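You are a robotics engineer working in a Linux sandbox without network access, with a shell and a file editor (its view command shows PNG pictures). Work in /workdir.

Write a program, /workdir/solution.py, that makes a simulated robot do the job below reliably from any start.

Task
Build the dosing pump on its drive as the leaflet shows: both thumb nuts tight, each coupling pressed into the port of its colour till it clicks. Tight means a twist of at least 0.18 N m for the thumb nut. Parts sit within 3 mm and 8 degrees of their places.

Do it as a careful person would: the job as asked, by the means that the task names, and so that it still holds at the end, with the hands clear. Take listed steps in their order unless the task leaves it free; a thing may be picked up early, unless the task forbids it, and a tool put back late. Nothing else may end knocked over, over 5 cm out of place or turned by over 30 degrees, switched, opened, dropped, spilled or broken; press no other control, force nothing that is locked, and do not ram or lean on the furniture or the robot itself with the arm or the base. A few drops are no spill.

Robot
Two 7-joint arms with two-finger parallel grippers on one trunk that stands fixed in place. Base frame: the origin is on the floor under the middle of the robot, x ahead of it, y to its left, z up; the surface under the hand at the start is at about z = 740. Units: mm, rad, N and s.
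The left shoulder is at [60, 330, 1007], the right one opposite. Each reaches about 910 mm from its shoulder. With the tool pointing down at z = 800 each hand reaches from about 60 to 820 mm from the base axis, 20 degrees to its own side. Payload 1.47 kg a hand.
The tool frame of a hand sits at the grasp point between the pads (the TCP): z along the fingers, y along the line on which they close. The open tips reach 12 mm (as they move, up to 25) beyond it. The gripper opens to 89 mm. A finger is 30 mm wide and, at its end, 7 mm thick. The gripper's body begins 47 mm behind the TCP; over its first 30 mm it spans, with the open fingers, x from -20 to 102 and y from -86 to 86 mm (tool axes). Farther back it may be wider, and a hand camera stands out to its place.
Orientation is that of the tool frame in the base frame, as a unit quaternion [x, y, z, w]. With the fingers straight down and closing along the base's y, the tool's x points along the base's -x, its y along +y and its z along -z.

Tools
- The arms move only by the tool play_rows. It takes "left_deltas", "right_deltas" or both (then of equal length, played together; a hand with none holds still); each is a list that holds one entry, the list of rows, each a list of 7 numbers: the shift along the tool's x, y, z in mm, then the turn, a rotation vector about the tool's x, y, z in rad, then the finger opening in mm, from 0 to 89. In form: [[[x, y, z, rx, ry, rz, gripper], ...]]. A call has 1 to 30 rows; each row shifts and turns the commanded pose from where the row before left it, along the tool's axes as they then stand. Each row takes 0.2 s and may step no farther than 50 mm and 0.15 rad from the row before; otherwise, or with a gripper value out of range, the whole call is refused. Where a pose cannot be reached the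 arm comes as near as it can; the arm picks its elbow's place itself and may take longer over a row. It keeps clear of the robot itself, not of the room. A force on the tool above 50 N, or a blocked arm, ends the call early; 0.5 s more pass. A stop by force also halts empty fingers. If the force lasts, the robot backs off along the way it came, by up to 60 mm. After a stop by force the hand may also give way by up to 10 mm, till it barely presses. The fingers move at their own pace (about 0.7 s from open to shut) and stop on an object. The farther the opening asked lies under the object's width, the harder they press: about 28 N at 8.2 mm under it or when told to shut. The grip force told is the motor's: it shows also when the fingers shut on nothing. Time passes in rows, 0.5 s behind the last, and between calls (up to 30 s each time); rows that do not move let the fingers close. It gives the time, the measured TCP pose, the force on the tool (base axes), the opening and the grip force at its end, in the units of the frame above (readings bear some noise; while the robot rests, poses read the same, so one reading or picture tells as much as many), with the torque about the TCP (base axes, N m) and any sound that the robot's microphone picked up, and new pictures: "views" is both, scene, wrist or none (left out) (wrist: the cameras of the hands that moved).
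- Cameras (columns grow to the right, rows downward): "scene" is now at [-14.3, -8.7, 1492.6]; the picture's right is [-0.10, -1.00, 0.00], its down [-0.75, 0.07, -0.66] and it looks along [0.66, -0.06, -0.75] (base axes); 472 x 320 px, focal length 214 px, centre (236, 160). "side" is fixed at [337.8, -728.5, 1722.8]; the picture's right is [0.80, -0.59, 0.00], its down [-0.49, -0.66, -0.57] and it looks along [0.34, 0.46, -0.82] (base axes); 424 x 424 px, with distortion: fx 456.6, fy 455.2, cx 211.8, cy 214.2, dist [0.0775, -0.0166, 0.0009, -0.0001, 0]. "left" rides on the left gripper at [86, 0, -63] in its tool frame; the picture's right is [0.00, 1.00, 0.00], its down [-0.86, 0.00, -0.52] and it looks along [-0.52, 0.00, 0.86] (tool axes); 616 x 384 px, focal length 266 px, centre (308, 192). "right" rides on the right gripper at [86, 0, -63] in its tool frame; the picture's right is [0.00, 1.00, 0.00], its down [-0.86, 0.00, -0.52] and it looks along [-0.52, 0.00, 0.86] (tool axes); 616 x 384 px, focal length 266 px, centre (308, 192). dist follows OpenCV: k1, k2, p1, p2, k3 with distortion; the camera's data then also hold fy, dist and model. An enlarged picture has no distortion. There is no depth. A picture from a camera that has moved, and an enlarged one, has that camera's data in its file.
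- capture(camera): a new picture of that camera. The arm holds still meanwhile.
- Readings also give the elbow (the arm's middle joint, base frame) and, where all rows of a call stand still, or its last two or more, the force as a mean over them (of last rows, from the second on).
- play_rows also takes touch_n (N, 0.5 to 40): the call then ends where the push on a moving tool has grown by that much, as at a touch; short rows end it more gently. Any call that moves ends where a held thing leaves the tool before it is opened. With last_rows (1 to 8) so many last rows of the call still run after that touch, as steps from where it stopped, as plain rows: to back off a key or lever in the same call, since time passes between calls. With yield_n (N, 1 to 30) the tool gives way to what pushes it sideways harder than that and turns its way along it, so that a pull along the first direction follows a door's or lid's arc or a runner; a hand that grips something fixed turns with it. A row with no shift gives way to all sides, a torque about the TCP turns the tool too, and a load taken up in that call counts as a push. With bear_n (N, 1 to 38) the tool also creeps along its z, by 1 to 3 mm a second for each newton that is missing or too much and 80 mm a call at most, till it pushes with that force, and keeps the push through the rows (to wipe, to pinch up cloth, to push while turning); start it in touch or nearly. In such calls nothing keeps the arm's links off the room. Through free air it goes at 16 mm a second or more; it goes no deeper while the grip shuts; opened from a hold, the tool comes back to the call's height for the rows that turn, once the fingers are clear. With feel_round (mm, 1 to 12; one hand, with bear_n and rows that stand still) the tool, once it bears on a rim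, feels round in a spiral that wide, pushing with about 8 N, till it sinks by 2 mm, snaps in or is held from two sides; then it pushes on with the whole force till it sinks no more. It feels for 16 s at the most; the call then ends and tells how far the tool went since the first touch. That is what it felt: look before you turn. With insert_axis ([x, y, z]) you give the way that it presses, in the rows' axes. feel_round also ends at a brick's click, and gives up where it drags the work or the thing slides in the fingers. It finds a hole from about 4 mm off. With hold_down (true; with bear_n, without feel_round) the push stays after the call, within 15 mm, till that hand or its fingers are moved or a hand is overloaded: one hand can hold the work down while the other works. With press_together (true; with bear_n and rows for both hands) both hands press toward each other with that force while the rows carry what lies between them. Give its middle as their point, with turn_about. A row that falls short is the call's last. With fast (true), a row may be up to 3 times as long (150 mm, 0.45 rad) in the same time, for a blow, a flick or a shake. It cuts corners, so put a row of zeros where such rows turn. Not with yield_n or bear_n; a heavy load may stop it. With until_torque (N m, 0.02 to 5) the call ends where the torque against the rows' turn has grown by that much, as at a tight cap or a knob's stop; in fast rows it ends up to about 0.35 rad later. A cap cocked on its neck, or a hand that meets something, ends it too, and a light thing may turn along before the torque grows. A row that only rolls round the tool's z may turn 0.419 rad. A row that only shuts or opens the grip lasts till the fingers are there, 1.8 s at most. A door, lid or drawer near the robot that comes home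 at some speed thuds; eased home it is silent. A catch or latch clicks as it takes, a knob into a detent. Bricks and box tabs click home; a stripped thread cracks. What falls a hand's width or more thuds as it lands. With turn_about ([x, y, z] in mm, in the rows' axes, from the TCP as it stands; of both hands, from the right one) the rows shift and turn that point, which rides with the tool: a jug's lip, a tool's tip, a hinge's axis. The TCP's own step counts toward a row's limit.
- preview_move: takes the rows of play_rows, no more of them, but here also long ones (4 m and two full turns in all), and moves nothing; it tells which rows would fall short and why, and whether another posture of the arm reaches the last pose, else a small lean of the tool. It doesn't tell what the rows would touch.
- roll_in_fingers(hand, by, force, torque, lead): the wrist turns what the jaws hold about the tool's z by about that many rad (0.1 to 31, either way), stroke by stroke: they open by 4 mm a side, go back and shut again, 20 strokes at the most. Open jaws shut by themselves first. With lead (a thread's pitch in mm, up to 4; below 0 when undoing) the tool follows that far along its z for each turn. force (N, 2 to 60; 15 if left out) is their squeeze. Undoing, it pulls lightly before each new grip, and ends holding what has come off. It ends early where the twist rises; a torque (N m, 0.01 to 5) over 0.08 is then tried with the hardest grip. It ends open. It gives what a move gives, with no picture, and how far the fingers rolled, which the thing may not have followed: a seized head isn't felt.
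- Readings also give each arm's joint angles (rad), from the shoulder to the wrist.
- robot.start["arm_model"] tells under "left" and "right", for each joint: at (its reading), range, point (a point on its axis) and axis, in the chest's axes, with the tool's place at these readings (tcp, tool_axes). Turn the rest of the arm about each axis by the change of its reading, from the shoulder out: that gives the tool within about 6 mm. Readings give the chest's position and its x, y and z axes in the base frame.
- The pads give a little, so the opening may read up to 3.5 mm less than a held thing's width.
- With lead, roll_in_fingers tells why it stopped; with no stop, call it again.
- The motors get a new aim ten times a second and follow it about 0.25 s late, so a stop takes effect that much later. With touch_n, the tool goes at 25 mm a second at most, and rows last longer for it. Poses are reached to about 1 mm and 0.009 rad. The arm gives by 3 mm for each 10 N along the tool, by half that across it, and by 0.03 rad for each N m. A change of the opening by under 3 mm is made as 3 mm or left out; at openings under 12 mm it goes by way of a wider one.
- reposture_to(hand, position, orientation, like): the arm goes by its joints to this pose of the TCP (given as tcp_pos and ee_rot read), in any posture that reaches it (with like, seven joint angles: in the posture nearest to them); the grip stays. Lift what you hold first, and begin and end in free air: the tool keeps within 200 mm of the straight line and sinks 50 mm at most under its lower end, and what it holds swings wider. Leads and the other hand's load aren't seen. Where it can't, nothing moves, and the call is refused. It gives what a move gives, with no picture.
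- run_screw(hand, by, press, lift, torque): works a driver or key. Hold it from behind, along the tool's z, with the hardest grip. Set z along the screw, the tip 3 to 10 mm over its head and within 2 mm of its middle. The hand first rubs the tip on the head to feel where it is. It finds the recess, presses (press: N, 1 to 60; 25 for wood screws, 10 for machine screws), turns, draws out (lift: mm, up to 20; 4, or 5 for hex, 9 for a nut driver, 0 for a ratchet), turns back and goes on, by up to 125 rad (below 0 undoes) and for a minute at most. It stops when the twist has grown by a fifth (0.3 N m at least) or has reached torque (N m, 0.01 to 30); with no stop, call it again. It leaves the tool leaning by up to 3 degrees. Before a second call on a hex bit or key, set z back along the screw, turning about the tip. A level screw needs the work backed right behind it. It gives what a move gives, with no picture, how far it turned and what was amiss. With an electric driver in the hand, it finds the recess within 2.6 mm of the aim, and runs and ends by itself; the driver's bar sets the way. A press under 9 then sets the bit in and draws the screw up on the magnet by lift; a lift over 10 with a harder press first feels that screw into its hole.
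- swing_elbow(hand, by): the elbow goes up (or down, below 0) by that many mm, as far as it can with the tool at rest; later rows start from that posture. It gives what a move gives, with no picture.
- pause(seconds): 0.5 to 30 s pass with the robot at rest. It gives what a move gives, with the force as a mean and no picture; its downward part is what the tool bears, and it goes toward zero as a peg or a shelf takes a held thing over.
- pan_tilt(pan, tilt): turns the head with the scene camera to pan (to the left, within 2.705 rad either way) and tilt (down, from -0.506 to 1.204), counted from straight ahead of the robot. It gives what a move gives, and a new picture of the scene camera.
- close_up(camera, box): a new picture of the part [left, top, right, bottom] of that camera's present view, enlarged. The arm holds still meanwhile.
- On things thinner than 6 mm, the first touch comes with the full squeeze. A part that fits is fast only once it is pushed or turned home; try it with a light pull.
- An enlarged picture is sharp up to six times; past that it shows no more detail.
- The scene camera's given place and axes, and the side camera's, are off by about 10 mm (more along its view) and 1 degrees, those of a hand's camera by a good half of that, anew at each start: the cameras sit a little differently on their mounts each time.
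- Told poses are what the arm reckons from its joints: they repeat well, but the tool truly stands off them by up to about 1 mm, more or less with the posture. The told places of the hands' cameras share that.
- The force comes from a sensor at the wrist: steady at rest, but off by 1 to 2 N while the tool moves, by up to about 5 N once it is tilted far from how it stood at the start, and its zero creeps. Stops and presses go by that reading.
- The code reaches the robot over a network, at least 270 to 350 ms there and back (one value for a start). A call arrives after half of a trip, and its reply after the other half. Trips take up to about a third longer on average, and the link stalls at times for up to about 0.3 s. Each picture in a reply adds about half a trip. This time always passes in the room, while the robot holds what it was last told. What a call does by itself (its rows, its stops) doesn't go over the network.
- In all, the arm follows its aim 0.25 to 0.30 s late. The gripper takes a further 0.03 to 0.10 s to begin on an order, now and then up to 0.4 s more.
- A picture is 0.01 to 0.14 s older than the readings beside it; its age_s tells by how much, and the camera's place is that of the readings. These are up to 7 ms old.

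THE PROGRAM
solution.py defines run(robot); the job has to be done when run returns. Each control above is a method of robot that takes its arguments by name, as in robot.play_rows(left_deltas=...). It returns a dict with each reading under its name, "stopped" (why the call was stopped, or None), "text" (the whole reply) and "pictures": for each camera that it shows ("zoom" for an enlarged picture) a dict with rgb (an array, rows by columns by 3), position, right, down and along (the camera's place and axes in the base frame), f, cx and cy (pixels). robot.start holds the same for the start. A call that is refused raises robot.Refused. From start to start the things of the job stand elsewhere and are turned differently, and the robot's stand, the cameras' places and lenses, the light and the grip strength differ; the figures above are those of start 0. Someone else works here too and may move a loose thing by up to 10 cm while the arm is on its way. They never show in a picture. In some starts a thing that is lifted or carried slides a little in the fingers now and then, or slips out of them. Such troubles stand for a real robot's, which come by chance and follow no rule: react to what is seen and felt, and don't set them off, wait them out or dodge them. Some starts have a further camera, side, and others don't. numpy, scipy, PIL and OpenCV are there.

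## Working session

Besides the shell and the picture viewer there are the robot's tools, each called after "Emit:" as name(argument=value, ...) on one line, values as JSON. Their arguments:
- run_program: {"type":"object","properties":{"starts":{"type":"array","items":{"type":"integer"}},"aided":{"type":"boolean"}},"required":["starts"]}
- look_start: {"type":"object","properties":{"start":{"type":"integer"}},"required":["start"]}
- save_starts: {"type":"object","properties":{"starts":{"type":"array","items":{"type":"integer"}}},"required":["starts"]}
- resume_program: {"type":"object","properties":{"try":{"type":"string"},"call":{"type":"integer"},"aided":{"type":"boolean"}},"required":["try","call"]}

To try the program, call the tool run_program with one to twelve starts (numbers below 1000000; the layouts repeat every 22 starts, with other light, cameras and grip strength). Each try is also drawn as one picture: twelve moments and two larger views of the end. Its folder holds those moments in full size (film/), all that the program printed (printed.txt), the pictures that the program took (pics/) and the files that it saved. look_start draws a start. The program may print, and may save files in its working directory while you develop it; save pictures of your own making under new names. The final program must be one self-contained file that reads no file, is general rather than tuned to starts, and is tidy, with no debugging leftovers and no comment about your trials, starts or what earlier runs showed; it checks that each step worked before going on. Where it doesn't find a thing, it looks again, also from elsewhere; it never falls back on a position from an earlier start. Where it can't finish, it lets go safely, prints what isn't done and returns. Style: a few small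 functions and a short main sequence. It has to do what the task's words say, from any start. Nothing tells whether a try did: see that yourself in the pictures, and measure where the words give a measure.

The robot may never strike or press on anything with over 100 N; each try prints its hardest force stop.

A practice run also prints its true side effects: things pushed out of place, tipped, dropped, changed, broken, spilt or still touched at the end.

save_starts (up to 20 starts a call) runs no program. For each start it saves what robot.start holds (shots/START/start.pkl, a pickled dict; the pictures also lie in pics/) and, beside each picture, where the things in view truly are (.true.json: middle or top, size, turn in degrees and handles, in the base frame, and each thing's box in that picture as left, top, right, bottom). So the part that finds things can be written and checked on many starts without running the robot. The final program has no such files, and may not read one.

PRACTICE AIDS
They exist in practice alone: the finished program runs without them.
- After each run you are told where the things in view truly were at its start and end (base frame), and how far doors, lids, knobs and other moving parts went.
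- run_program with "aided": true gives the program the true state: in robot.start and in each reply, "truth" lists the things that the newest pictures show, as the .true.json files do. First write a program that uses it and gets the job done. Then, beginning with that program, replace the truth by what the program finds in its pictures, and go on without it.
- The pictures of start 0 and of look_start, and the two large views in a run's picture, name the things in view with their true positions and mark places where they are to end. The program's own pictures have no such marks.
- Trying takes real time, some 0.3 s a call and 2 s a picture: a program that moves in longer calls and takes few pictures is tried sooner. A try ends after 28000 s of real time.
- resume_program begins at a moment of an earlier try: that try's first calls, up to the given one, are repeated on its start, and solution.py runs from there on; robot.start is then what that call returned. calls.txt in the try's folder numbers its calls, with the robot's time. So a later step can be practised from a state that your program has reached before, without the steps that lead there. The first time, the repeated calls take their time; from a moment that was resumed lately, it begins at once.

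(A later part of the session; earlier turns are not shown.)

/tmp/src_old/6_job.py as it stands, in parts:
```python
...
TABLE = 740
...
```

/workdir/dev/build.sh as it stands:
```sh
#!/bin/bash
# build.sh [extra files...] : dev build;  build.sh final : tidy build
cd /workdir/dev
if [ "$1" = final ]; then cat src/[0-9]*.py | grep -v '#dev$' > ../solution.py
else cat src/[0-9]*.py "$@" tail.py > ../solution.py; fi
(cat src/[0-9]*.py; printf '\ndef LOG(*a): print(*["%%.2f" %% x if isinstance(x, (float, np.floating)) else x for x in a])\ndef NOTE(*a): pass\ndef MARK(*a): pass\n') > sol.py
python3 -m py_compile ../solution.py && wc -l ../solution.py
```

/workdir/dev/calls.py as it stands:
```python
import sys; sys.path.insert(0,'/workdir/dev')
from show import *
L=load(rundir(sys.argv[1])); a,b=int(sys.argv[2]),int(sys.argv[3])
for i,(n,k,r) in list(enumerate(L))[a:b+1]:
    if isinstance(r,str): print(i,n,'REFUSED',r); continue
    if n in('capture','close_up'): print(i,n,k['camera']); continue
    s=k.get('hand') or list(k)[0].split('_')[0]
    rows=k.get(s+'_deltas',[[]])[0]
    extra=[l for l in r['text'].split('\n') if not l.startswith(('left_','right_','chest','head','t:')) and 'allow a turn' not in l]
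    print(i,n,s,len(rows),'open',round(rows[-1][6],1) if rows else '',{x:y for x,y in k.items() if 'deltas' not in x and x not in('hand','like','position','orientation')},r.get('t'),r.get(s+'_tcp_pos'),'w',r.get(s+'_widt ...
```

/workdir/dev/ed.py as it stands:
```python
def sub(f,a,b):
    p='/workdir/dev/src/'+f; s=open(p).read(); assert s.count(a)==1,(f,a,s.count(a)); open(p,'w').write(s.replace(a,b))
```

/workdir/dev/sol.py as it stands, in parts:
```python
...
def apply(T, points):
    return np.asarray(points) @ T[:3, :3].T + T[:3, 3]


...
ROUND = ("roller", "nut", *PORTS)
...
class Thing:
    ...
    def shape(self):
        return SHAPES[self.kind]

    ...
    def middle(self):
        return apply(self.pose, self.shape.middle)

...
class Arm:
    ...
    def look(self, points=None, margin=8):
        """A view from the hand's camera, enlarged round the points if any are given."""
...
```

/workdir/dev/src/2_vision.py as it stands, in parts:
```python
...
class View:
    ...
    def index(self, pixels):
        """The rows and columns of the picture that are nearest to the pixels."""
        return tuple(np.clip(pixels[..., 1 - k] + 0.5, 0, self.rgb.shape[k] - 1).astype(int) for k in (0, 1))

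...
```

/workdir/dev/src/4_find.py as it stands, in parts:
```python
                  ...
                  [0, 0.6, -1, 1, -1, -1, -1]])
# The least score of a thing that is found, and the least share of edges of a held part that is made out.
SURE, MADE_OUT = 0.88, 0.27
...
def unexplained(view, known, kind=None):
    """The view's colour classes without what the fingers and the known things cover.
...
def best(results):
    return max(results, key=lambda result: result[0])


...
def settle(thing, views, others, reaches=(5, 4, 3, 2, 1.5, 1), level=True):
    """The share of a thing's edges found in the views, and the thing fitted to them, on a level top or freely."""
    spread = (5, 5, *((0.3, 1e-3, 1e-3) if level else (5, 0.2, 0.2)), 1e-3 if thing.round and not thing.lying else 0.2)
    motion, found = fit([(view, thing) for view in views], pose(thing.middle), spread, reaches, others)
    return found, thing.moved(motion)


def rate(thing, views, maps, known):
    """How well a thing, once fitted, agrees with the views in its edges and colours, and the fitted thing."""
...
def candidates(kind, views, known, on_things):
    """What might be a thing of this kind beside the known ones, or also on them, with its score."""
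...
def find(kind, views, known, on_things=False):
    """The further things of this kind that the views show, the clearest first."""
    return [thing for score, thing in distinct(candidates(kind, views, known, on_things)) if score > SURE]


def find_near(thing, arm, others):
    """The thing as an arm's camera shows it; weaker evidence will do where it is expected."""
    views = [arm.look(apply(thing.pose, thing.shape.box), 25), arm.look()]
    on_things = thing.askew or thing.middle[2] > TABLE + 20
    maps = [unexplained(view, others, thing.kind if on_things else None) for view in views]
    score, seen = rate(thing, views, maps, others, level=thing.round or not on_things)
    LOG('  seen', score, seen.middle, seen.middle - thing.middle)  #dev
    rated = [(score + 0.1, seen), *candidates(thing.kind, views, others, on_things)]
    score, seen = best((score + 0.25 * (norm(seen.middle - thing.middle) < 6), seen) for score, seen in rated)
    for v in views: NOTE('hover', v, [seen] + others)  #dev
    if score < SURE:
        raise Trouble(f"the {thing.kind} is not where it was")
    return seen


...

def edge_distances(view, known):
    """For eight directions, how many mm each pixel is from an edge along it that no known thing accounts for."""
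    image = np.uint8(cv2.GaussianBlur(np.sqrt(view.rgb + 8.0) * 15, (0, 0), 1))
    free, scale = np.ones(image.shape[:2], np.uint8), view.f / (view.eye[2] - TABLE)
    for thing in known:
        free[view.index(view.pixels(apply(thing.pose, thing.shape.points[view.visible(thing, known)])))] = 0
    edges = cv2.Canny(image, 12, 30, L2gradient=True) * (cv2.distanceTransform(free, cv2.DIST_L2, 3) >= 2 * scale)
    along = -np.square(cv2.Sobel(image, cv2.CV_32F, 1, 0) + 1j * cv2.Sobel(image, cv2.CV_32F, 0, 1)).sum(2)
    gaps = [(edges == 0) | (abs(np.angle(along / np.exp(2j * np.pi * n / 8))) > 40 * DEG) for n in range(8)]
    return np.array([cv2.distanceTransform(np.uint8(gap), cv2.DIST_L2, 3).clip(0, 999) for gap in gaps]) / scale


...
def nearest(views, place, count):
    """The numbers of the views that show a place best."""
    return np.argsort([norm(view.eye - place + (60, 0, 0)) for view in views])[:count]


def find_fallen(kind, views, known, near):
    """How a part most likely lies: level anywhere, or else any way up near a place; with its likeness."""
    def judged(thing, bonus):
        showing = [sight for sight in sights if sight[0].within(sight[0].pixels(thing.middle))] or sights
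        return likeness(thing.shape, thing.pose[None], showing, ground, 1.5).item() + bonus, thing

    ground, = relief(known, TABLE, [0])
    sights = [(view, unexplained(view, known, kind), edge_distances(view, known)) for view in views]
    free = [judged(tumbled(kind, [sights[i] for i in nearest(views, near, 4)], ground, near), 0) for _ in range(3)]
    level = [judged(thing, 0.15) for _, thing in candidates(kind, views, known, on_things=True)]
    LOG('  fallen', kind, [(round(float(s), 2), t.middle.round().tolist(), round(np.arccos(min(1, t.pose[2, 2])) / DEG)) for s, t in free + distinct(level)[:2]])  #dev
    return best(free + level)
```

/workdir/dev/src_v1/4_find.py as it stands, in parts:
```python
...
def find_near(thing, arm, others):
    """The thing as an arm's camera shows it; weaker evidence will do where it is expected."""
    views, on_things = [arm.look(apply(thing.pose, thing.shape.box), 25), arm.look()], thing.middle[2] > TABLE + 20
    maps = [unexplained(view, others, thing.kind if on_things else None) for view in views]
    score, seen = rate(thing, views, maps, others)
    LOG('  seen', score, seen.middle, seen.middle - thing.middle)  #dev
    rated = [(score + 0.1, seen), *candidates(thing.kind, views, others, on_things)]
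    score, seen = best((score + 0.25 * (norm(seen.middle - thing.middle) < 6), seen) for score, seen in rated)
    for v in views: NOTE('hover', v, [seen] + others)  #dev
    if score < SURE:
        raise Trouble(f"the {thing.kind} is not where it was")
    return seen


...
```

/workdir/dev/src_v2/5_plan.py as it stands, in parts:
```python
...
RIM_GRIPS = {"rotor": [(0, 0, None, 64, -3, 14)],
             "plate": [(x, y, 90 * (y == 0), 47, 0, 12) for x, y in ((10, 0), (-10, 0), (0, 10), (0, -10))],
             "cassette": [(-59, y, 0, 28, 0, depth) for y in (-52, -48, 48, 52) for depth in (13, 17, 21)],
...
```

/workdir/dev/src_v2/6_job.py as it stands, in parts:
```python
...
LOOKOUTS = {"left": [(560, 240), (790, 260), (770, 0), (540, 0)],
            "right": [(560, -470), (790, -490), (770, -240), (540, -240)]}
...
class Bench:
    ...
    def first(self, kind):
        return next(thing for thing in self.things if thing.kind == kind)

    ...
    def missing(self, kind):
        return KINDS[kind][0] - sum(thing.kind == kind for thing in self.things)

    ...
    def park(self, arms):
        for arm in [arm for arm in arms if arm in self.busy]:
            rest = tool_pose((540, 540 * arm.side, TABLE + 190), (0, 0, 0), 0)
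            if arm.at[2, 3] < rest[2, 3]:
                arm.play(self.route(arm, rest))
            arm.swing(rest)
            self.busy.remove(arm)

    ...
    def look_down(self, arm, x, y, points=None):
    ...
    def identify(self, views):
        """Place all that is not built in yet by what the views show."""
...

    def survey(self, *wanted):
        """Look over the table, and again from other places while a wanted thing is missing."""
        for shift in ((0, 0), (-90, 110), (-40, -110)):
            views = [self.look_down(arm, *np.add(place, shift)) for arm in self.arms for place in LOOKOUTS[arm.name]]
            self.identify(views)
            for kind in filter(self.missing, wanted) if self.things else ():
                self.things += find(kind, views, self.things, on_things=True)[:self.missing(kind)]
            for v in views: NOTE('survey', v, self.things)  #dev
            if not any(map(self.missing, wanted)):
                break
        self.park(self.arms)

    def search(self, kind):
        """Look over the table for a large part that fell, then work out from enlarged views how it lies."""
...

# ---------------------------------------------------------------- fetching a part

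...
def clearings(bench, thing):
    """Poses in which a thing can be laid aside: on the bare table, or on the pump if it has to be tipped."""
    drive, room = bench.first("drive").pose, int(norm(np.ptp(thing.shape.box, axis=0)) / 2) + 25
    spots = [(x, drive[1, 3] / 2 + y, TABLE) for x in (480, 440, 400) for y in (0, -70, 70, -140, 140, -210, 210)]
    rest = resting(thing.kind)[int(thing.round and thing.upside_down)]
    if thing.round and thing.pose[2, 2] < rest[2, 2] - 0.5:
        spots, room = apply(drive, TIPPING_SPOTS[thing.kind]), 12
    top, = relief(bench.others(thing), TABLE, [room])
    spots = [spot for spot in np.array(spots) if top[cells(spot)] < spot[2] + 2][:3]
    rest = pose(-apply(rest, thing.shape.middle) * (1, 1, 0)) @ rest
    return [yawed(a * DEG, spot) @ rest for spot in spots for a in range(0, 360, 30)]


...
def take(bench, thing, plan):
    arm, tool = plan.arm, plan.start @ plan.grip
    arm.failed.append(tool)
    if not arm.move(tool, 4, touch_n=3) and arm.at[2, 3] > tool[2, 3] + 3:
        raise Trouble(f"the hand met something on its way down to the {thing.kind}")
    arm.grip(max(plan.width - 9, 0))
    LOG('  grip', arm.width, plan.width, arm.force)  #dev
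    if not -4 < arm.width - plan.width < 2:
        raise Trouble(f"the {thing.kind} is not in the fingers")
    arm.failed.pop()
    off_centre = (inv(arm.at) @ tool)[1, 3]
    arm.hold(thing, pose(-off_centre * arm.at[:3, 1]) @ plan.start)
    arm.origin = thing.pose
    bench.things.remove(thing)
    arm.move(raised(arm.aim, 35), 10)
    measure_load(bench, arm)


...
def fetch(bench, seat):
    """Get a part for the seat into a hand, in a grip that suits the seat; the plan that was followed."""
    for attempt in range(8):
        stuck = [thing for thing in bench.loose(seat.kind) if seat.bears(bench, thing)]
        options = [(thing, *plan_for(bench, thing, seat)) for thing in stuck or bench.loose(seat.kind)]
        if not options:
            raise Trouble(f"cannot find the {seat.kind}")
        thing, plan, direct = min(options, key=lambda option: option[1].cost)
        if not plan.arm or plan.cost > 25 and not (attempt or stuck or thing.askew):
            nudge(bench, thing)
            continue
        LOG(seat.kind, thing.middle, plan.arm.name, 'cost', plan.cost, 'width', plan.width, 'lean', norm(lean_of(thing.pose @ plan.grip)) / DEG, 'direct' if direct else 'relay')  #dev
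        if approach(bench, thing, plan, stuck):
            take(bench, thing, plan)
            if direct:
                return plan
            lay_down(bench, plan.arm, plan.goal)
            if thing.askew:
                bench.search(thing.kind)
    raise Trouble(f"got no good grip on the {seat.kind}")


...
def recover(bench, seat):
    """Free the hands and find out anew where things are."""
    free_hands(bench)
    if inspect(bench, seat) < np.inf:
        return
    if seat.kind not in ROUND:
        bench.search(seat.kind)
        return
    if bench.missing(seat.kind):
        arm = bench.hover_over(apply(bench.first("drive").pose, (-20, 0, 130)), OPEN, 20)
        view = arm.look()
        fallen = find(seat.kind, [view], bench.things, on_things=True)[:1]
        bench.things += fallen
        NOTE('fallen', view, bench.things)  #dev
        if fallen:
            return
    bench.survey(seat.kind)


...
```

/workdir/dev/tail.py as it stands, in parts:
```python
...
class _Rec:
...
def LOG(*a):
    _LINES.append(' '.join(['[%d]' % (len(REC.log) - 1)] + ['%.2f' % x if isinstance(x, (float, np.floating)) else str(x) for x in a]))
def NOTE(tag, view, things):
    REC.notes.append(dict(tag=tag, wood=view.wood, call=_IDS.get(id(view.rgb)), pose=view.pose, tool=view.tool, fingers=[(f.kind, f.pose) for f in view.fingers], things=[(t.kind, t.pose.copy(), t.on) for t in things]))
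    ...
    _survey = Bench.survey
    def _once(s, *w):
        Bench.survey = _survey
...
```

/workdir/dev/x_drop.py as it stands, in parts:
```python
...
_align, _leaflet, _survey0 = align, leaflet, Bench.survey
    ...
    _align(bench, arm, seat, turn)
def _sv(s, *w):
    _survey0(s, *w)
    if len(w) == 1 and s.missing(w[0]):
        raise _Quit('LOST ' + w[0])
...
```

```bash
cd /workdir; cat dev/show.py | head -50; W=170 python3 dev/calls.py 062_start112 212 232 | cut -c1-170; python3 dev/story.py 062 plate
```

```text
"""show.py run sel [cols] [scale]: overlays of noted views; sel = call numbers / tags, comma separated, or a-b"""
import sys; sys.path.insert(0,'/workdir/dev')
from off import *
from sol import *
def rundir(r):
    r=str(r)
    if '_' not in r: r=f'{int(r):03d}_*'
    else: a,b=r.split('_'); r=f'{int(a):03d}_start{b.replace("start","")}'
    return sorted(glob.glob(f'/workdir/runs/{r}'))[0].split('/')[-1]
def notes(run):
    run=rundir(run); L=load(run); N,M=pickle.load(open(f'/workdir/runs/{run}/notes.pkl','rb'))
    return L,N,M
def view_of(L,n):
    p=next(iter(unpack(L[n['call']][2])['pictures'].values()))
    w=shades(p['rgb'])[1]; v=View(p,n['pose'],n['tool'],50,n.get('wood',0 if w is None else w)); v.fingers=[Thing(*f) for f in n['fingers']]
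    return v,[Thing(*t) for t in n['things'] if t[0]!='shaft']
def chosen(sel,n):
    for s in sel.split(','):
        if s==n['tag'] or s==str(n['call']): return True
        if '-' in s and int(s.split('-')[0])<=n['call']<=int(s.split('-')[1]): return True
if __name__=='__main__':
    L,N,M=notes(sys.argv[1]); ims=[]
    s=float(sys.argv[4]) if len(sys.argv)>4 else 1
    for n in N:
        if chosen(sys.argv[2],n):
            v,things=view_of(L,n)
            im=overlay(v,[t for t in things if norm(t.middle-v.eye)<450 or n['tag']=='survey'],max(1,int(s)),gamma=0.75)
            cv2.putText(im,f"{n['call']} {n['tag']}",(5,20),0,.7,(255,0,255),2); ims.append(im)
    sheet(ims,'/tmp/s.png',int(sys.argv[3]) if len(sys.argv)>3 else 3,min(s,1)); print(len(ims))
212 capture left
213 play_rows left 12 open 56.0 {'touch_n': 3} 581.3 [582.3, -56.7, 777.8] w 56.1 g 0.0 F [-1.0, 0.2, 0.2]  []
214 play_rows left 3 open 38.0 {} 583.4 [582.3, -56.4, 778.0] w 43.1 g 15.9 F [-1.0, 0.4, 0.4]  []
215 play_rows left 4 open 38.0 {} 585.2 [581.8, -56.1, 812.2] w 43.1 g 16.5 F [-0.8, 0.5, -0.3]  []
216 close_up left
217 play_rows left 3 open 38.0 {} 588.1 [529.1, -56.2, 842.8] w 43.1 g 16.5 F [-0.4, 0.2, -0.3]  []
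218 play_rows left 3 open 38.0 {} 589.8 [489.7, -70.8, 826.9] w 42.8 g 16.0 F [-0.3, 0.6, -0.6]  []
219 play_rows left 3 open 38.0 {} 591.5 [455.7, -93.2, 820.3] w 42.8 g 16.0 F [-0.3, 0.5, -0.6]  []
220 play_rows left 3 open 38.0 {} 593.2 [421.9, -114.8, 820.8] w 42.8 g 16.1 F [-0.6, 0.5, -0.7]  []
221 play_rows left 3 open 38.0 {} 594.8 [388.2, -136.5, 819.9] w 42.8 g 16.0 F [-1.0, 1.0, -0.6]  []
222 play_rows left 3 open 38.0 {} 596.4 [353.5, -158.9, 820.2] w 42.8 g 16.2 F [-0.3, 0.5, -0.8]  []
223 play_rows left 3 open 38.0 {} 598.0 [358.9, -166.0, 821.1] w 42.8 g 15.9 F [-0.9, 0.8, -1.2]  []
224 play_rows left 3 open 38.0 {} 599.7 [382.6, -165.5, 819.8] w 42.8 g 16.1 F [-0.8, 0.5, -2.5]  []
225 play_rows left 3 open 38.0 {} 601.1 [406.1, -165.7, 812.7] w 42.8 g 16.2 F [-1.5, 0.4, -3.2]  []
226 play_rows left 2 open 38.0 {} 602.5 [413.1, -165.8, 782.1] w 42.8 g 15.8 F [-1.6, 0.6, -4.1]  []
227 play_rows left 11 open 38.0 {'touch_n': 2} 605.3 [412.8, -165.9, 771.2] w 42.8 g 16.2 F [-1.3, 0.6, -3.4]  ["stopped in row 9 (left hand): the force on the tool chang
228 play_rows left 3 open 48.8 {} 607.0 [412.8, -165.9, 771.2] w 49.3 g 0.0 F [-1.6, 0.8, -3.5]  []
229 play_rows left 12 open 48.8 {'touch_n': 4} 610.2 [412.8, -165.6, 816.4] w 49.3 g 0.0 F [-1.7, 0.6, -3.9]  []
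230 reposture_to left 0 open  {} 613.5 [517.7, 236.6, 1013.4] w 49.3 g 0.1 F [-1.9, 0.4, -1.4]  []
231 play_rows left 3 open 89.0 {} 615.5 [517.8, 236.9, 1013.4] w 88.7 g 0.0 F [-2.0, 0.4, -1.5]  []
232 capture left
111 221 c1 l10 direct | 223 H t0/0 d1 | 229 DROP plate | 259 S t110/134 d8 | 265 c24 l15 relay | 267 H t108/134 d10 | 268 !is not where it was | 297 S t110/134 d9 | 303 c19 l15 relay | 306 H t109/134 d7 | 307 !is not where it was | 340 S t110/134 d8 | 346 c18 l3 relay | 348 H t115/134 d2 | 349 !is not where it was | 378 S t111/134 d7 | 384 c24 l38 relay | 387 H t121/134 d4 | 388 c24 l28 relay | 391 H t132/134 d2 | 394 !is not in the fingers
112 164 c1 l15 direct | 167 H t0/0 d2 | 173 DROP plate | 202 S t116/134 d5 | 208 c14 l8 relay | 211 H t113/134 d6 | 249 S t179/180 d1 | 255 c21 l0 relay | 258 H t175/180 d1 | 261 !is not in the fingers | 294 S t179/180 d2 | 300 c21 l25 relay | 303 H t179/180 d3 | 306 !is not in the fingers | 339 S t175/180 d1 | 345 c21 l4 relay | 348 H t177/180 d2 | 351 !is not in the fingers | 384 S t175/180 d1 | 390 c21 l11 relay | 392 H t176/180 d2 | 395 !is not in the fingers
113 195 c1 l10 direct | 197 H t0/0 d2 | 203 DROP plate | 230 S t118/134 d6 | 236 c14 l6 relay | 239 H t115/134 d3 | 240 !is not where it was | 270 S t0/134 d10 | 276 c1 l0 direct | 279 H t0/134 d12 | 280 !is not where it was | 310 S t117/134 d12 | 316 c14 l8 relay | 319 H t114/134 d12 | 332 !slipped out of the fingers | 362 S t0/134 d11 | 368 c1 l0 direct | 371 H t0/134 d11 | 375 !slipped out of the fingers
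114 223 c4 l24 direct | 229 H t0/0 d1 | 235 DROP plate | 267 S t61/7 d20 | 272 TROUBLE no hand gets at the plate | 300 S t0/7 d3 | 305 c1 l14 direct | 308 H t3/7 d1 | 309 !is not where it was | 336 S t0/7 d2 | 342 c1 l14 direct | 345 H t3/7 d2 | 346 !is not where it was | 377 S t0/7 d2 | 382 c1 l14 direct | 385 H t2/7 d1 | 386 !is not where it was
115 160 c1 l0 direct | 165 H t0/0 d1 | 171 DROP plate | 201 S t112/28 d13 | 207 c21 l9 relay | 209 H t121/28 d16 | 212 !is not in the fingers | 241 S t98/28 d17 | 247 TROUBLE no hand gets at the plate | 272 S t110/28 d4 | 278 c21 l12 relay | 280 H t118/28 d10 | 281 !is not where it was | 310 S t112/28 d15 | 316 c22 l17 relay | 318 H t116/28 d16 | 319 !is not where it was
```

```bash
cd /workdir/dev; cat > /tmp/e.py <<'EOF'
from ed import sub
sub('4_find.py','''    level = [judged(thing, 0.15) for _, thing in candidates(kind, views, known, on_things=True)]''','''    level = [judged(thing, 0.15) for thing in find(kind, views, known, on_things=True)]''')
sub('4_find.py','''    views = [arm.look(apply(thing.pose, thing.shape.box), 25), arm.look()]
    on_things = thing.askew or thing.middle[2] > TABLE + 20
    maps = [unexplained(view, others, thing.kind if on_things else None) for view in views]
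    score, seen = rate(thing, views, maps, others, level=thing.round or not on_things)
''','''    views, on_things = [arm.look(apply(thing.pose, thing.shape.box), 25), arm.look()], thing.middle[2] > TABLE + 20
    if thing.askew or on_things and not thing.round:
        found, seen = best(settle(thing, views, others, np.geomspace(reach, 1, 6), level=False) for reach in (2, 5))
        LOG('  seen free', found, seen.middle, seen.middle - thing.middle)  #dev
        for v in views: NOTE('hover', v, [seen] + others)  #dev
        if found > MADE_OUT:
            return seen
    maps = [unexplained(view, others, thing.kind if on_things else None) for view in views]
    score, seen = rate(thing, views, maps, others)
''')
sub('4_find.py','''the least share of edges of a held part that is made out''','''the least share of edges of a part that is made out''')
sub('5_plan.py','(y == 0), 47, 0, 12)','(y == 0), 46.5, 0, 12)')
sub('6_job.py','if not -4 < arm.width','if not -5 < arm.width')
sub('6_job.py','int(norm(np.ptp(thing.shape.box, axis=0)) / 2) + 25','int(thing.shape.radius) + 25')
s=open('src/6_job.py').read()
a=s.index('    def survey('); b=s.index('# ---------------------------------------------------------------- fetching')
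s=s[:a]+'''    def study(self, kind, views, lookouts):
        """Place a large part that may lie any way up: roughly by the views, then by enlarged ones."""
        self.things = [thing for thing in self.things if thing.kind != kind]
        _, rough = find_fallen(kind, views, self.things, self.first("drive").middle)
        around = rough.middle + np.outer((-1, 1), (1, 1, 0)) * (rough.shape.radius + 20)
        for v in views: NOTE('survey', v, self.things + [rough])  #dev
        views = [self.look_down(*lookouts[i], around) for i in sorted(nearest(views, rough.middle, 3), reverse=True)]
        score, part = find_fallen(kind, views, self.things, rough.middle)
        for v in views: NOTE('study', v, self.things + [part])  #dev
        if score > ALIKE:
            self.things.append(part)

    def survey(self, *wanted, fallen=False):
        """Look over the table, and again from other places while a wanted thing is missing."""
        for shift in ((0, 0), (-90, 110), (-40, -110)):
            lookouts = [(arm, *np.add(place, shift)) for arm in self.arms for place in LOOKOUTS[arm.name]]
            views = [self.look_down(*lookout) for lookout in lookouts]
            self.identify(views)
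            if fallen:
                self.study(*wanted, views, lookouts)
            for kind in filter(self.missing, wanted) if self.things else ():
                self.things += find(kind, views, self.things, on_things=True)[:self.missing(kind)]
            for v in views * (not fallen): NOTE('survey', v, self.things)  #dev
            if not any(map(self.missing, wanted)):
                break
        self.park(self.arms)


'''+s[b:]
open('src/6_job.py','w').write(s)
sub('6_job.py','bench.search(thing.kind)','bench.survey(thing.kind, fallen=True)')
sub('6_job.py','''    if seat.kind not in ROUND:
        bench.search(seat.kind)
        return
    if bench.missing(seat.kind):''','''    if seat.kind in ROUND and bench.missing(seat.kind):''')
sub('6_job.py','''    bench.survey(seat.kind)
''','''    bench.survey(seat.kind, fallen=seat.kind not in ROUND)
''')
sub('4_find.py','''def edge_distances(''','''# The least likeness of a part that is found.
ALIKE = 0.4


def edge_distances(''')
x=open('x_drop.py').read().replace('def _sv(s, *w):\n    _survey0(s, *w)','def _sv(s, *w, **k):\n    _survey0(s, *w, **k)'); open('x_drop.py','w').write(x)
x=open('tail.py').read().replace('def _once(s, *w):','def _once(s, *w, **k):'); open('tail.py','w').write(x)
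EOF
PYTHONPATH=. python3 /tmp/e.py; ./build.sh; cat resume_at.py; python3 resume_at.py 62_112 173 6
```

```text
1696 ../solution.py
"""resume_at.py run call nsteps [extra]: builds solution.py that recovers from the trouble at that call"""
import sys,base64,subprocess
from show import *
run=rundir(sys.argv[1]); L,N,M=notes(run); c=int(sys.argv[2])
ms=[m for m in M if m['call']<=c]; m=dict(ms[-1] if ms else M[0]); m['step']=len(ms)-1
n=next(n for n in N if n['tag']=='trouble' and n['call']>=c); m['things']=n['things']; m['busy']=[L[n['call']][1]['camera']]
open('/tmp/res.py','w').write('\nRESUME = %r\n'%base64.b64encode(pickle.dumps(m))+'''
_b0, _l0, _f0 = build, leaflet, [1]
def leaflet(): return _l0()[:SKIP + %s]
def build(bench, seat):
    if _f0 and _f0.pop():
        r = bench.arms[0].robot.pause(seconds=0.5)
        for a in bench.arms: a.note(r); a.aim = a.at; a.opening = a.width
        recover(bench, seat)
    _b0(bench, seat)
'''%sys.argv[3])
subprocess.run(['/workdir/dev/build.sh','/tmp/res.py',*sys.argv[4:]]); print(run,n['call'])
1707 ../solution.py
062_start112 174
```

```bash
cd /workdir/dev; python3 resume_at.py 62_112 173 1
```

```text
1707 ../solution.py
062_start112 174
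```

Emit:
resume_program(try="062_start112", call=174, aided=true)

```text
start 112: the program ran to its end; ended at 867 s after 143 calls; force stops 0; side effects: none; picture: runs/063_start112/film.png
truly, at the start (base frame, mm): pump rotor middle [576.0, 47.0, 753.0], turned 179.0 degrees; pump roller middle [564.0, 146.0, 748.0], turned 25.0 degrees; pump roller middle [479.0, -50.0, 748.0], turned 80.0 degrees; pump roller middle [652.0, 0.0, 748.0], turned -41.0 degrees; pump roller middle [566.0, 109.0, 748.0], turned 93.0 degrees; rotor plate middle [506.0, 262.0, 750.0], turned 176.0 degrees; pump housing middle [530.0, -366.0, 753.0], turned -23.0 degrees; tube cassette middle [512.0, -544.0, 752.0], turned -80.0 degrees; pump cover middle [818.0, -450.0, 750.0], turned -179.0 degrees; thumb nut middle [437.0, 72.0, 749.0], turned -135.0 degrees; thumb nut middle [703.0, -58.0, 749.0], turned -95.0 degrees; inlet coupling middle [716.0, -234.0, 748.0], turned -26.0 degrees; outlet coupling middle [764.0, 178.0, 748.0], turned 116.0 degrees; leaflet middle [884.0, -133.0, 873.0], turned -87.0 degrees
truly, at the end (base frame, mm): pump rotor middle [610.0, -160.0, 808.0], turned -179.0 degrees; pump roller middle [627.0, -176.0, 807.0], turned -64.0 degrees; pump roller middle [626.0, -144.0, 807.0], turned 80.0 degrees; pump roller middle [593.0, -144.0, 807.0], turned -105.0 degrees; pump roller middle [594.0, -176.0, 807.0], turned 38.0 degrees; rotor plate middle [609.0, -159.0, 826.0], turned -89.0 degrees; pump housing middle [530.0, -366.0, 753.0], turned -23.0 degrees; tube cassette middle [512.0, -544.0, 752.0], turned -80.0 degrees; pump cover middle [818.0, -450.0, 750.0], turned -179.0 degrees; thumb nut middle [437.0, 72.0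, 749.0], turned -135.0 degrees; thumb nut middle [703.0, -58.0, 749.0], turned -95.0 degrees; inlet coupling middle [716.0, -234.0, 748.0], turned -26.0 degrees; outlet coupling middle [764.0, 178.0, 748.0], turned 116.0 degrees
calls 144 cpu 216
```

```bash
cd /workdir; python3 dev/story.py 063 plate; cat > /tmp/cfg.py <<'EOF'
SALT = 0
DROP = [{'plate':1,'housing':1,'cover':1},{'housing':1,'cassette':1,'cover':1}]
EOF
dev/build.sh x_drop.py /tmp/cfg.py
```

```text
112 31 S t134/134 d1 | 37 c22 l15 relay | 39 H t132/134 d1 | 70 S t130/134 d1 | 76 c14 l5 relay | 79 H t128/134 d3 | 119 S t0/0 d1 | 125 c1 l9 direct | 127 H t0/0 d2
1735 ../solution.py
```

Emit:
run_program(starts=[116,117,118,119,120,121], aided=true)

```text
start 116: the program ran to its end; ended at 1026 s after 379 calls; force stops 0; side effects: none; picture: runs/064_start116/film.png
truly, at the start (base frame, mm): pump rotor middle [688.0, 428.0, 753.0], turned -163.0 degrees; pump roller middle [697.0, 154.0, 748.0], turned -123.0 degrees; pump roller middle [557.0, 168.0, 748.0], turned 76.0 degrees; pump roller middle [562.0, 419.0, 748.0], turned 138.0 degrees; pump roller middle [728.0, 48.0, 748.0], turned 13.0 degrees; rotor plate middle [500.0, 72.0, 750.0], turned -11.0 degrees; pump housing middle [480.0, -184.0, 753.0], turned -78.0 degrees; tube cassette middle [580.0, -435.0, 752.0], turned -115.0 degrees; pump cover middle [678.0, -168.0, 750.0], turned 32.0 degrees; thumb nut middle [650.0, 189.0, 749.0], turned -160.0 degrees; thumb nut middle [823.0, 259.0, 749.0], turned -116.0 degrees; inlet coupling middle [492.0, 201.0, 748.0], turned 77.0 degrees; outlet coupling middle [580.0, 276.0, 748.0], turned 166.0 degrees
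truly, at the end (base frame, mm): pump rotor middle [610.0, -10.0, 808.0], turned -180.0 degrees; pump roller middle [594.0, 6.0, 807.0], turned -139.0 degrees; pump roller middle [626.0, 6.0, 807.0], turned 77.0 degrees; pump roller middle [594.0, -26.0, 807.0], turned -177.0 degrees; pump roller middle [626.0, -26.0, 807.0], turned -2.0 degrees; rotor plate middle [609.0, -10.0, 826.0], turned 0.0 degrees; pump housing middle [615.0, -11.0, 808.0], turned -90.0 degrees; tube cassette middle [596.0, -11.0, 807.0], turned -91.0 degrees; pump cover middle [615.0, -10.0, 832.0], turned -90.0 degrees; thumb nut middle [650.0, 189.0, 749.0], turned -160.0 degrees; thumb nut middle [823.0, 259.0, 749.0], turned -116.0 degrees; inlet coupling middle [492.0, 201.0, 748.0], turned 77.0 degrees; outlet coupling middle [580.0, 276.0, 748.0], turned 166.0 degrees; coupling holder middle [720.0, 270.0, 751.0], turned -90.0 degrees
housing, try 1: dropped 115
cassette, try 1: dropped 95
cover, try 1: dropped 5
cover, try 2: the cover is not where it was
calls 380 cpu 399

start 117: the program ran to its end; ended at 1091 s after 372 calls; force stops 0; side effects: none; picture: runs/064_start117/film.png
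truly, at the start (base frame, mm): pump rotor middle [433.0, 263.0, 753.0], turned 60.0 degrees; pump roller middle [471.0, -89.0, 748.0], turned -9.0 degrees; pump roller middle [565.0, 378.0, 748.0], turned 81.0 degrees; pump roller middle [749.0, -17.0, 748.0], turned -78.0 degrees; pump roller middle [657.0, 253.0, 748.0], turned -40.0 degrees; rotor plate middle [545.0, 46.0, 750.0], turned 88.0 degrees; pump housing middle [434.0, -206.0, 753.0], turned -160.0 degrees; tube cassette middle [436.0, -467.0, 752.0], turned 100.0 degrees; pump cover middle [788.0, -372.0, 750.0], turned -97.0 degrees; thumb nut middle [422.0, 104.0, 749.0], turned -130.0 degrees; thumb nut middle [770.0, 308.0, 749.0], turned -38.0 degrees; inlet coupling middle [507.0, 343.0, 748.0], turned -13.0 degrees; outlet coupling middle [796.0, 205.0, 748.0], turned -3.0 degrees; coupling holder middle [724.0, 165.0, 751.0], turned -127.0 degrees
truly, at the end (base frame, mm): pump rotor middle [610.0, -110.0, 808.0], turned 90.0 degrees; pump roller middle [627.0, -94.0, 807.0], turned -8.0 degrees; pump roller middle [595.0, -94.0, 807.0], turned 48.0 degrees; pump roller middle [627.0, -127.0, 807.0], turned -93.0 degrees; pump roller middle [595.0, -126.0, 807.0], turned -174.0 degrees; rotor plate middle [610.0, -110.0, 826.0], turned 90.0 degrees; pump housing middle [466.0, -141.0, 788.0], turned -94.0 degrees; tube cassette middle [436.0, -467.0, 752.0], turned 100.0 degrees; pump cover middle [788.0, -372.0, 750.0], turned -97.0 degrees; thumb nut middle [422.0, 104.0, 749.0], turned -130.0 degrees; thumb nut middle [770.0, 308.0, 749.0], turned -38.0 degrees; inlet coupling middle [507.0, 343.0, 748.0], turned -13.0 degrees; outlet coupling middle [796.0, 205.0, 748.0], turned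 -3.0 degrees
plate, try 1: dropped 36
housing, try 1: dropped 24
housing, try 2: the hand met something on its way down beside the housing
housing, try 3: the hand met something on its way down beside the housing
housing, try 4: the hand met something on its way down beside the housing
housing, try 5: the hand met something on its way down beside the housing
Stopped: gave up on the housing. Not done: housing, cassette, cover.
calls 373 cpu 408

start 118: the program ran to its end; ended at 814 s after 329 calls; force stops 0; side effects: none; picture: runs/064_start118/film.png
truly, at the start (base frame, mm): pump rotor middle [661.0, -54.0, 753.0], turned 6.0 degrees; pump roller middle [449.0, -190.0, 748.0], turned 138.0 degrees; pump roller middle [564.0, -77.0, 748.0], turned 3.0 degrees; pump roller middle [695.0, -240.0, 748.0], turned 6.0 degrees; pump roller middle [750.0, -144.0, 748.0], turned -49.0 degrees; rotor plate middle [611.0, 318.0, 750.0], turned -162.0 degrees; pump housing middle [496.0, -345.0, 753.0], turned -10.0 degrees; tube cassette middle [726.0, -622.0, 752.0], turned 158.0 degrees; pump cover middle [666.0, -442.0, 750.0], turned -77.0 degrees; thumb nut middle [646.0, 188.0, 749.0], turned -128.0 degrees; thumb nut middle [555.0, -9.0, 749.0], turned 136.0 degrees; inlet coupling middle [495.0, 194.0, 748.0], turned -104.0 degrees; outlet coupling middle [555.0, 201.0, 748.0], turned 48.0 degrees; coupling holder middle [720.0, 70.0, 751.0], turned -90.0 degrees
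truly, at the end (base frame, mm): pump rotor middle [610.0, -210.0, 808.0], turned 3.0 degrees; pump roller middle [594.0, -194.0, 807.0], turned 94.0 degrees; pump roller middle [626.0, -193.0, 807.0], turned 5.0 degrees; pump roller middle [628.0, -226.0, 807.0], turned -37.0 degrees; pump roller middle [595.0, -227.0, 807.0], turned 119.0 degrees; rotor plate middle [610.0, -210.0, 826.0], turned 93.0 degrees; pump housing middle [615.0, -209.0, 808.0], turned -90.0 degrees; tube cassette middle [595.0, -210.0, 807.0], turned -90.0 degrees; pump cover middle [616.0, -209.0, 832.0], turned -90.0 degrees; thumb nut middle [646.0, 188.0, 749.0], turned -128.0 degrees; thumb nut middle [555.0, -9.0, 749.0], turned 136.0 degrees; inlet coupling middle [495.0, 194.0, 748.0], turned -104.0 degrees; outlet coupling middle [555.0, 201.0, 748.0], turned 48.0 degrees; leaflet middle [900.0, -281.0, 873.0], turned -93.0 degrees
housing, try 1: dropped 96
cassette, try 1: dropped 50
cover, try 1: dropped 98
calls 330 cpu 332

start 119: the program ran to its end; ended at 980 s after 349 calls; force stops 0; side effects: none; picture: runs/064_start119/film.png
truly, at the start (base frame, mm): pump rotor middle [704.0, 54.0, 753.0], turned 146.0 degrees; pump roller middle [600.0, -89.0, 748.0], turned 111.0 degrees; pump roller middle [761.0, 328.0, 748.0], turned 147.0 degrees; pump roller middle [517.0, 126.0, 748.0], turned -179.0 degrees; pump roller middle [520.0, -11.0, 748.0], turned 108.0 degrees; rotor plate middle [684.0, 207.0, 750.0], turned 37.0 degrees; pump housing middle [603.0, -301.0, 753.0], turned -179.0 degrees; tube cassette middle [604.0, -449.0, 752.0], turned 126.0 degrees; pump cover middle [761.0, -342.0, 750.0], turned -99.0 degrees; thumb nut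 middle [522.0, -63.0, 749.0], turned -46.0 degrees; thumb nut middle [815.0, -38.0, 749.0], turned -26.0 degrees; inlet coupling middle [572.0, 133.0, 748.0], turned -170.0 degrees; outlet coupling middle [632.0, 7.0, 748.0], turned 128.0 degrees
truly, at the end (base frame, mm): pump rotor middle [710.0, -110.0, 808.0], turned -177.0 degrees; pump roller middle [695.0, -127.0, 807.0], turned 158.0 degrees; pump roller middle [727.0, -125.0, 807.0], turned 150.0 degrees; pump roller middle [726.0, -93.0, 807.0], turned -161.0 degrees; pump roller middle [693.0, -95.0, 807.0], turned 51.0 degrees; rotor plate middle [710.0, -110.0, 826.0], turned 1.0 degrees; pump housing middle [716.0, -110.0, 808.0], turned -90.0 degrees; tube cassette middle [696.0, -109.0, 807.0], turned -90.0 degrees; pump cover middle [716.0, -110.0, 832.0], turned -90.0 degrees; thumb nut middle [522.0, -63.0, 749.0], turned -46.0 degrees; thumb nut middle [815.0, -38.0, 749.0], turned -26.0 degrees; inlet coupling middle [572.0, 133.0, 748.0], turned -170.0 degrees; outlet coupling middle [632.0, 7.0, 748.0], turned 128.0 degrees
roller, try 1: the roller is not where it was
plate, try 1: dropped 2
housing, try 1: dropped 126
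cover, try 1: dropped 53
calls 350 cpu 432

start 120: the program ran to its end; ended at 979 s after 365 calls; force stops 0; side effects: none; picture: runs/064_start120/film.png
truly, at the start (base frame, mm): pump rotor middle [768.0, 301.0, 753.0], turned -67.0 degrees; pump roller middle [563.0, 102.0, 748.0], turned 53.0 degrees; pump roller middle [446.0, -20.0, 748.0], turned 156.0 degrees; pump roller middle [477.0, 84.0, 748.0], turned -85.0 degrees; pump roller middle [511.0, -116.0, 748.0], turned -160.0 degrees; rotor plate middle [578.0, 392.0, 750.0], turned -17.0 degrees; pump housing middle [397.0, -221.0, 753.0], turned -5.0 degrees; tube cassette middle [609.0, -526.0, 752.0], turned -7.0 degrees; pump cover middle [682.0, -348.0, 750.0], turned -86.0 degrees; thumb nut middle [645.0, 192.0, 749.0], turned -80.0 degrees; thumb nut middle [585.0, 206.0, 749.0], turned -151.0 degrees; inlet coupling middle [736.0, -86.0, 748.0], turned -5.0 degrees; outlet coupling middle [676.0, 338.0, 748.0], turned 113.0 degrees; coupling holder middle [720.0, 170.0, 751.0], turned -90.0 degrees
truly, at the end (base frame, mm): pump rotor middle [610.0, -110.0, 808.0], turned -90.0 degrees; pump roller middle [594.0, -94.0, 807.0], turned -24.0 degrees; pump roller middle [594.0, -126.0, 807.0], turned 168.0 degrees; pump roller middle [627.0, -94.0, 807.0], turned -86.0 degrees; pump roller middle [627.0, -126.0, 807.0], turned -11.0 degrees; rotor plate middle [610.0, -110.0, 826.0], turned 0.0 degrees; pump housing middle [615.0, -109.0, 808.0], turned -90.0 degrees; tube cassette middle [595.0, -110.0, 807.0], turned -90.0 degrees; pump cover middle [615.0, -109.0, 832.0], turned -89.0 degrees; thumb nut middle [645.0, 192.0, 749.0], turned -80.0 degrees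; thumb nut middle [585.0, 206.0, 749.0], turned -151.0 degrees; inlet coupling middle [736.0, -86.0, 748.0], turned -5.0 degrees; outlet coupling middle [676.0, 338.0, 748.0], turned 113.0 degrees; coupling holder middle [720.0, 170.0, 751.0], turned -90.0 degrees
housing, try 1: dropped 31
cassette, try 1: dropped 98
cover, try 1: dropped 72
cover, try 2: the cover slipped out of the fingers
calls 366 cpu 393

start 121: the program ran to its end; ended at 900 s after 351 calls; force stops 0; side effects: none; picture: runs/064_start121/film.png
truly, at the start (base frame, mm): pump rotor middle [791.0, 292.0, 753.0], turned -2.0 degrees; pump roller middle [526.0, 7.0, 748.0], turned -145.0 degrees; pump roller middle [539.0, 207.0, 748.0], turned -51.0 degrees; pump roller middle [652.0, 357.0, 748.0], turned 8.0 degrees; pump roller middle [586.0, 19.0, 748.0], turned -35.0 degrees; rotor plate middle [720.0, -55.0, 750.0], turned 14.0 degrees; pump housing middle [434.0, -217.0, 753.0], turned -82.0 degrees; tube cassette middle [569.0, -443.0, 752.0], turned 92.0 degrees; pump cover middle [647.0, -274.0, 750.0], turned -148.0 degrees; thumb nut middle [616.0, 92.0, 749.0], turned 175.0 degrees; thumb nut middle [676.0, 63.0, 749.0], turned 150.0 degrees; inlet coupling middle [720.0, 76.0, 748.0], turned -136.0 degrees; outlet coupling middle [542.0, 155.0, 748.0], turned -180.0 degrees
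truly, at the end (base frame, mm): pump rotor middle [610.0, -110.0, 808.0], turned -3.0 degrees; pump roller middle [627.0, -95.0, 807.0], turned 164.0 degrees; pump roller middle [626.0, -127.0, 807.0], turned -143.0 degrees; pump roller middle [595.0, -93.0, 807.0], turned -21.0 degrees; pump roller middle [593.0, -125.0, 807.0], turned -41.0 degrees; rotor plate middle [610.0, -110.0, 826.0], turned -3.0 degrees; pump housing middle [615.0, -110.0, 808.0], turned -89.0 degrees; tube cassette middle [595.0, -110.0, 807.0], turned -90.0 degrees; pump cover middle [616.0, -109.0, 832.0], turned -90.0 degrees; thumb nut middle [616.0, 92.0, 749.0], turned 175.0 degrees; thumb nut middle [676.0, 63.0, 749.0], turned 150.0 degrees; inlet coupling middle [720.0, 76.0, 748.0], turned -136.0 degrees; outlet coupling middle [542.0, 155.0, 748.0], turned -180.0 degrees; coupling holder middle [720.0, 170.0, 751.0], turned -90.0 degrees
housing, try 1: dropped 60
cassette, try 1: dropped 126
cover, try 1: dropped 96
calls 352 cpu 342
```

```bash
cd /workdir; for k in plate housing cassette cover; do echo $k; python3 dev/story.py 064 $k | sed 's/^\(...\).*DROP [a-z]* |/\1 DROP/' | grep DROP; done; python3 dev/show.py 64_117 study 3 0.8; grep -E "nudge|lower|TROUBLE" runs/064_start117/dev.txt | tail -14 | cut -c1-150
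```

```text
plate
117 DROP 163 S t8/8 d1 | 169 c0 l8 direct | 171 H t6/8 d1
119 DROP 190 S t20/21 d2 | 196 c1 l29 direct | 198 H t20/21 d0
housing
116 DROP 184 S t27/27 d3 | 190 c3 l23 direct | 193 H t27/27 d1
117 DROP 231 S t89/90 d2 | 237 nudge housing | 240 TROUBLE the hand met something on its way down beside the housing | 269 S t89/90 d3 | 275 nudge housing | 279 TROUBLE the hand met something on its way down beside the housing | 312 S t89/90 d2 | 318 nudge housing | 322 TROUBLE the hand met something on its way down beside the housing | 355 S t89/90 d3 | 361 nudge housing | 365 TROUBLE the hand met something on its way down beside the housing
118 DROP 183 S t47/48 d2 | 188 c5 l32 direct | 190 H t48/48 d1
119 DROP 250 S t30/30 d1 | 255 c3 l30 direct | 257 H t30/30 d1
120 DROP 177 S t0/0 d2 | 183 c3 l9 direct | 186 H t0/0 d1
121 DROP 190 S t41/41 d3 | 196 c4 l56 direct | 214 H t41/41 d1
cassette
116 DROP 249 S t32/33 d3 | 255 c2 l24 direct | 257 H t33/33 d1
118 DROP 242 S t67/67 d2 | 247 c4 l52 direct | 255 H t66/67 d2
120 DROP 244 S t0/0 d3 | 249 c3 l0 direct | 251 H t0/0 d1
121 DROP 270 S t5/5 d3 | 275 c2 l5 direct | 277 H t5/5 d1
cover
116 DROP 311 S t67/62 d1 | 317 nudge cover | 326 H t0/36 d45 | 326 H t69/36 d26 | 327 !is not where it was | 354 S t35/36 d3 | 360 c6 l10 direct | 362 H t36/36 d1
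118 DROP 306 S t0/2 d2 | 311 c0 l0 direct | 313 H t0/2 d2
119 DROP 325 S t0/0 d1 | 331 c2 l15 direct | 333 H t0/0 d1
120 DROP 302 S t0/0 d3 | 307 c0 l0 direct | 309 H t0/0 d2 | 313 !slipped out of the fingers | 342 S t0/0 d3 | 347 c0 l0 direct | 349 H t0/0 d2
121 DROP 328 S t0/0 d3 | 333 c0 l0 direct | 335 H t0/0 d1
15
[181]   lower 10.40 left 2.72 [-0.1 -0.3  0.5] True
[200] TROUBLE dropped 24
[237] nudge housing [ 467.04 -139.9   786.63] -2.10 [ -0. -33.   0.]
[240]   lower 45 left 15.17 [0.1 0.3 0.5] True
[240] TROUBLE the hand met something on its way down beside the housing
[275] nudge housing [ 467.24 -142.94  786.61] -2.22 [ -0. -33.   0.]
[279]   lower 45 left 15.58 [-0.3  0.6 -0.4] True
[279] TROUBLE the hand met something on its way down beside the housing
[318] nudge housing [ 467.48 -146.59  786.51] -2.67 [ 0. 33.  0.]
[322]   lower 45 left 14.21 [-0.5  0.1  0.4] True
[322] TROUBLE the hand met something on its way down beside the housing
[361] nudge housing [ 468.04 -142.4   786.35] -2.77 [ 0. 33.  0.]
[365]   lower 45 left 16.87 [-0.3  0.2  0.2] True
[365] TROUBLE the hand met something on its way down beside the housing
```

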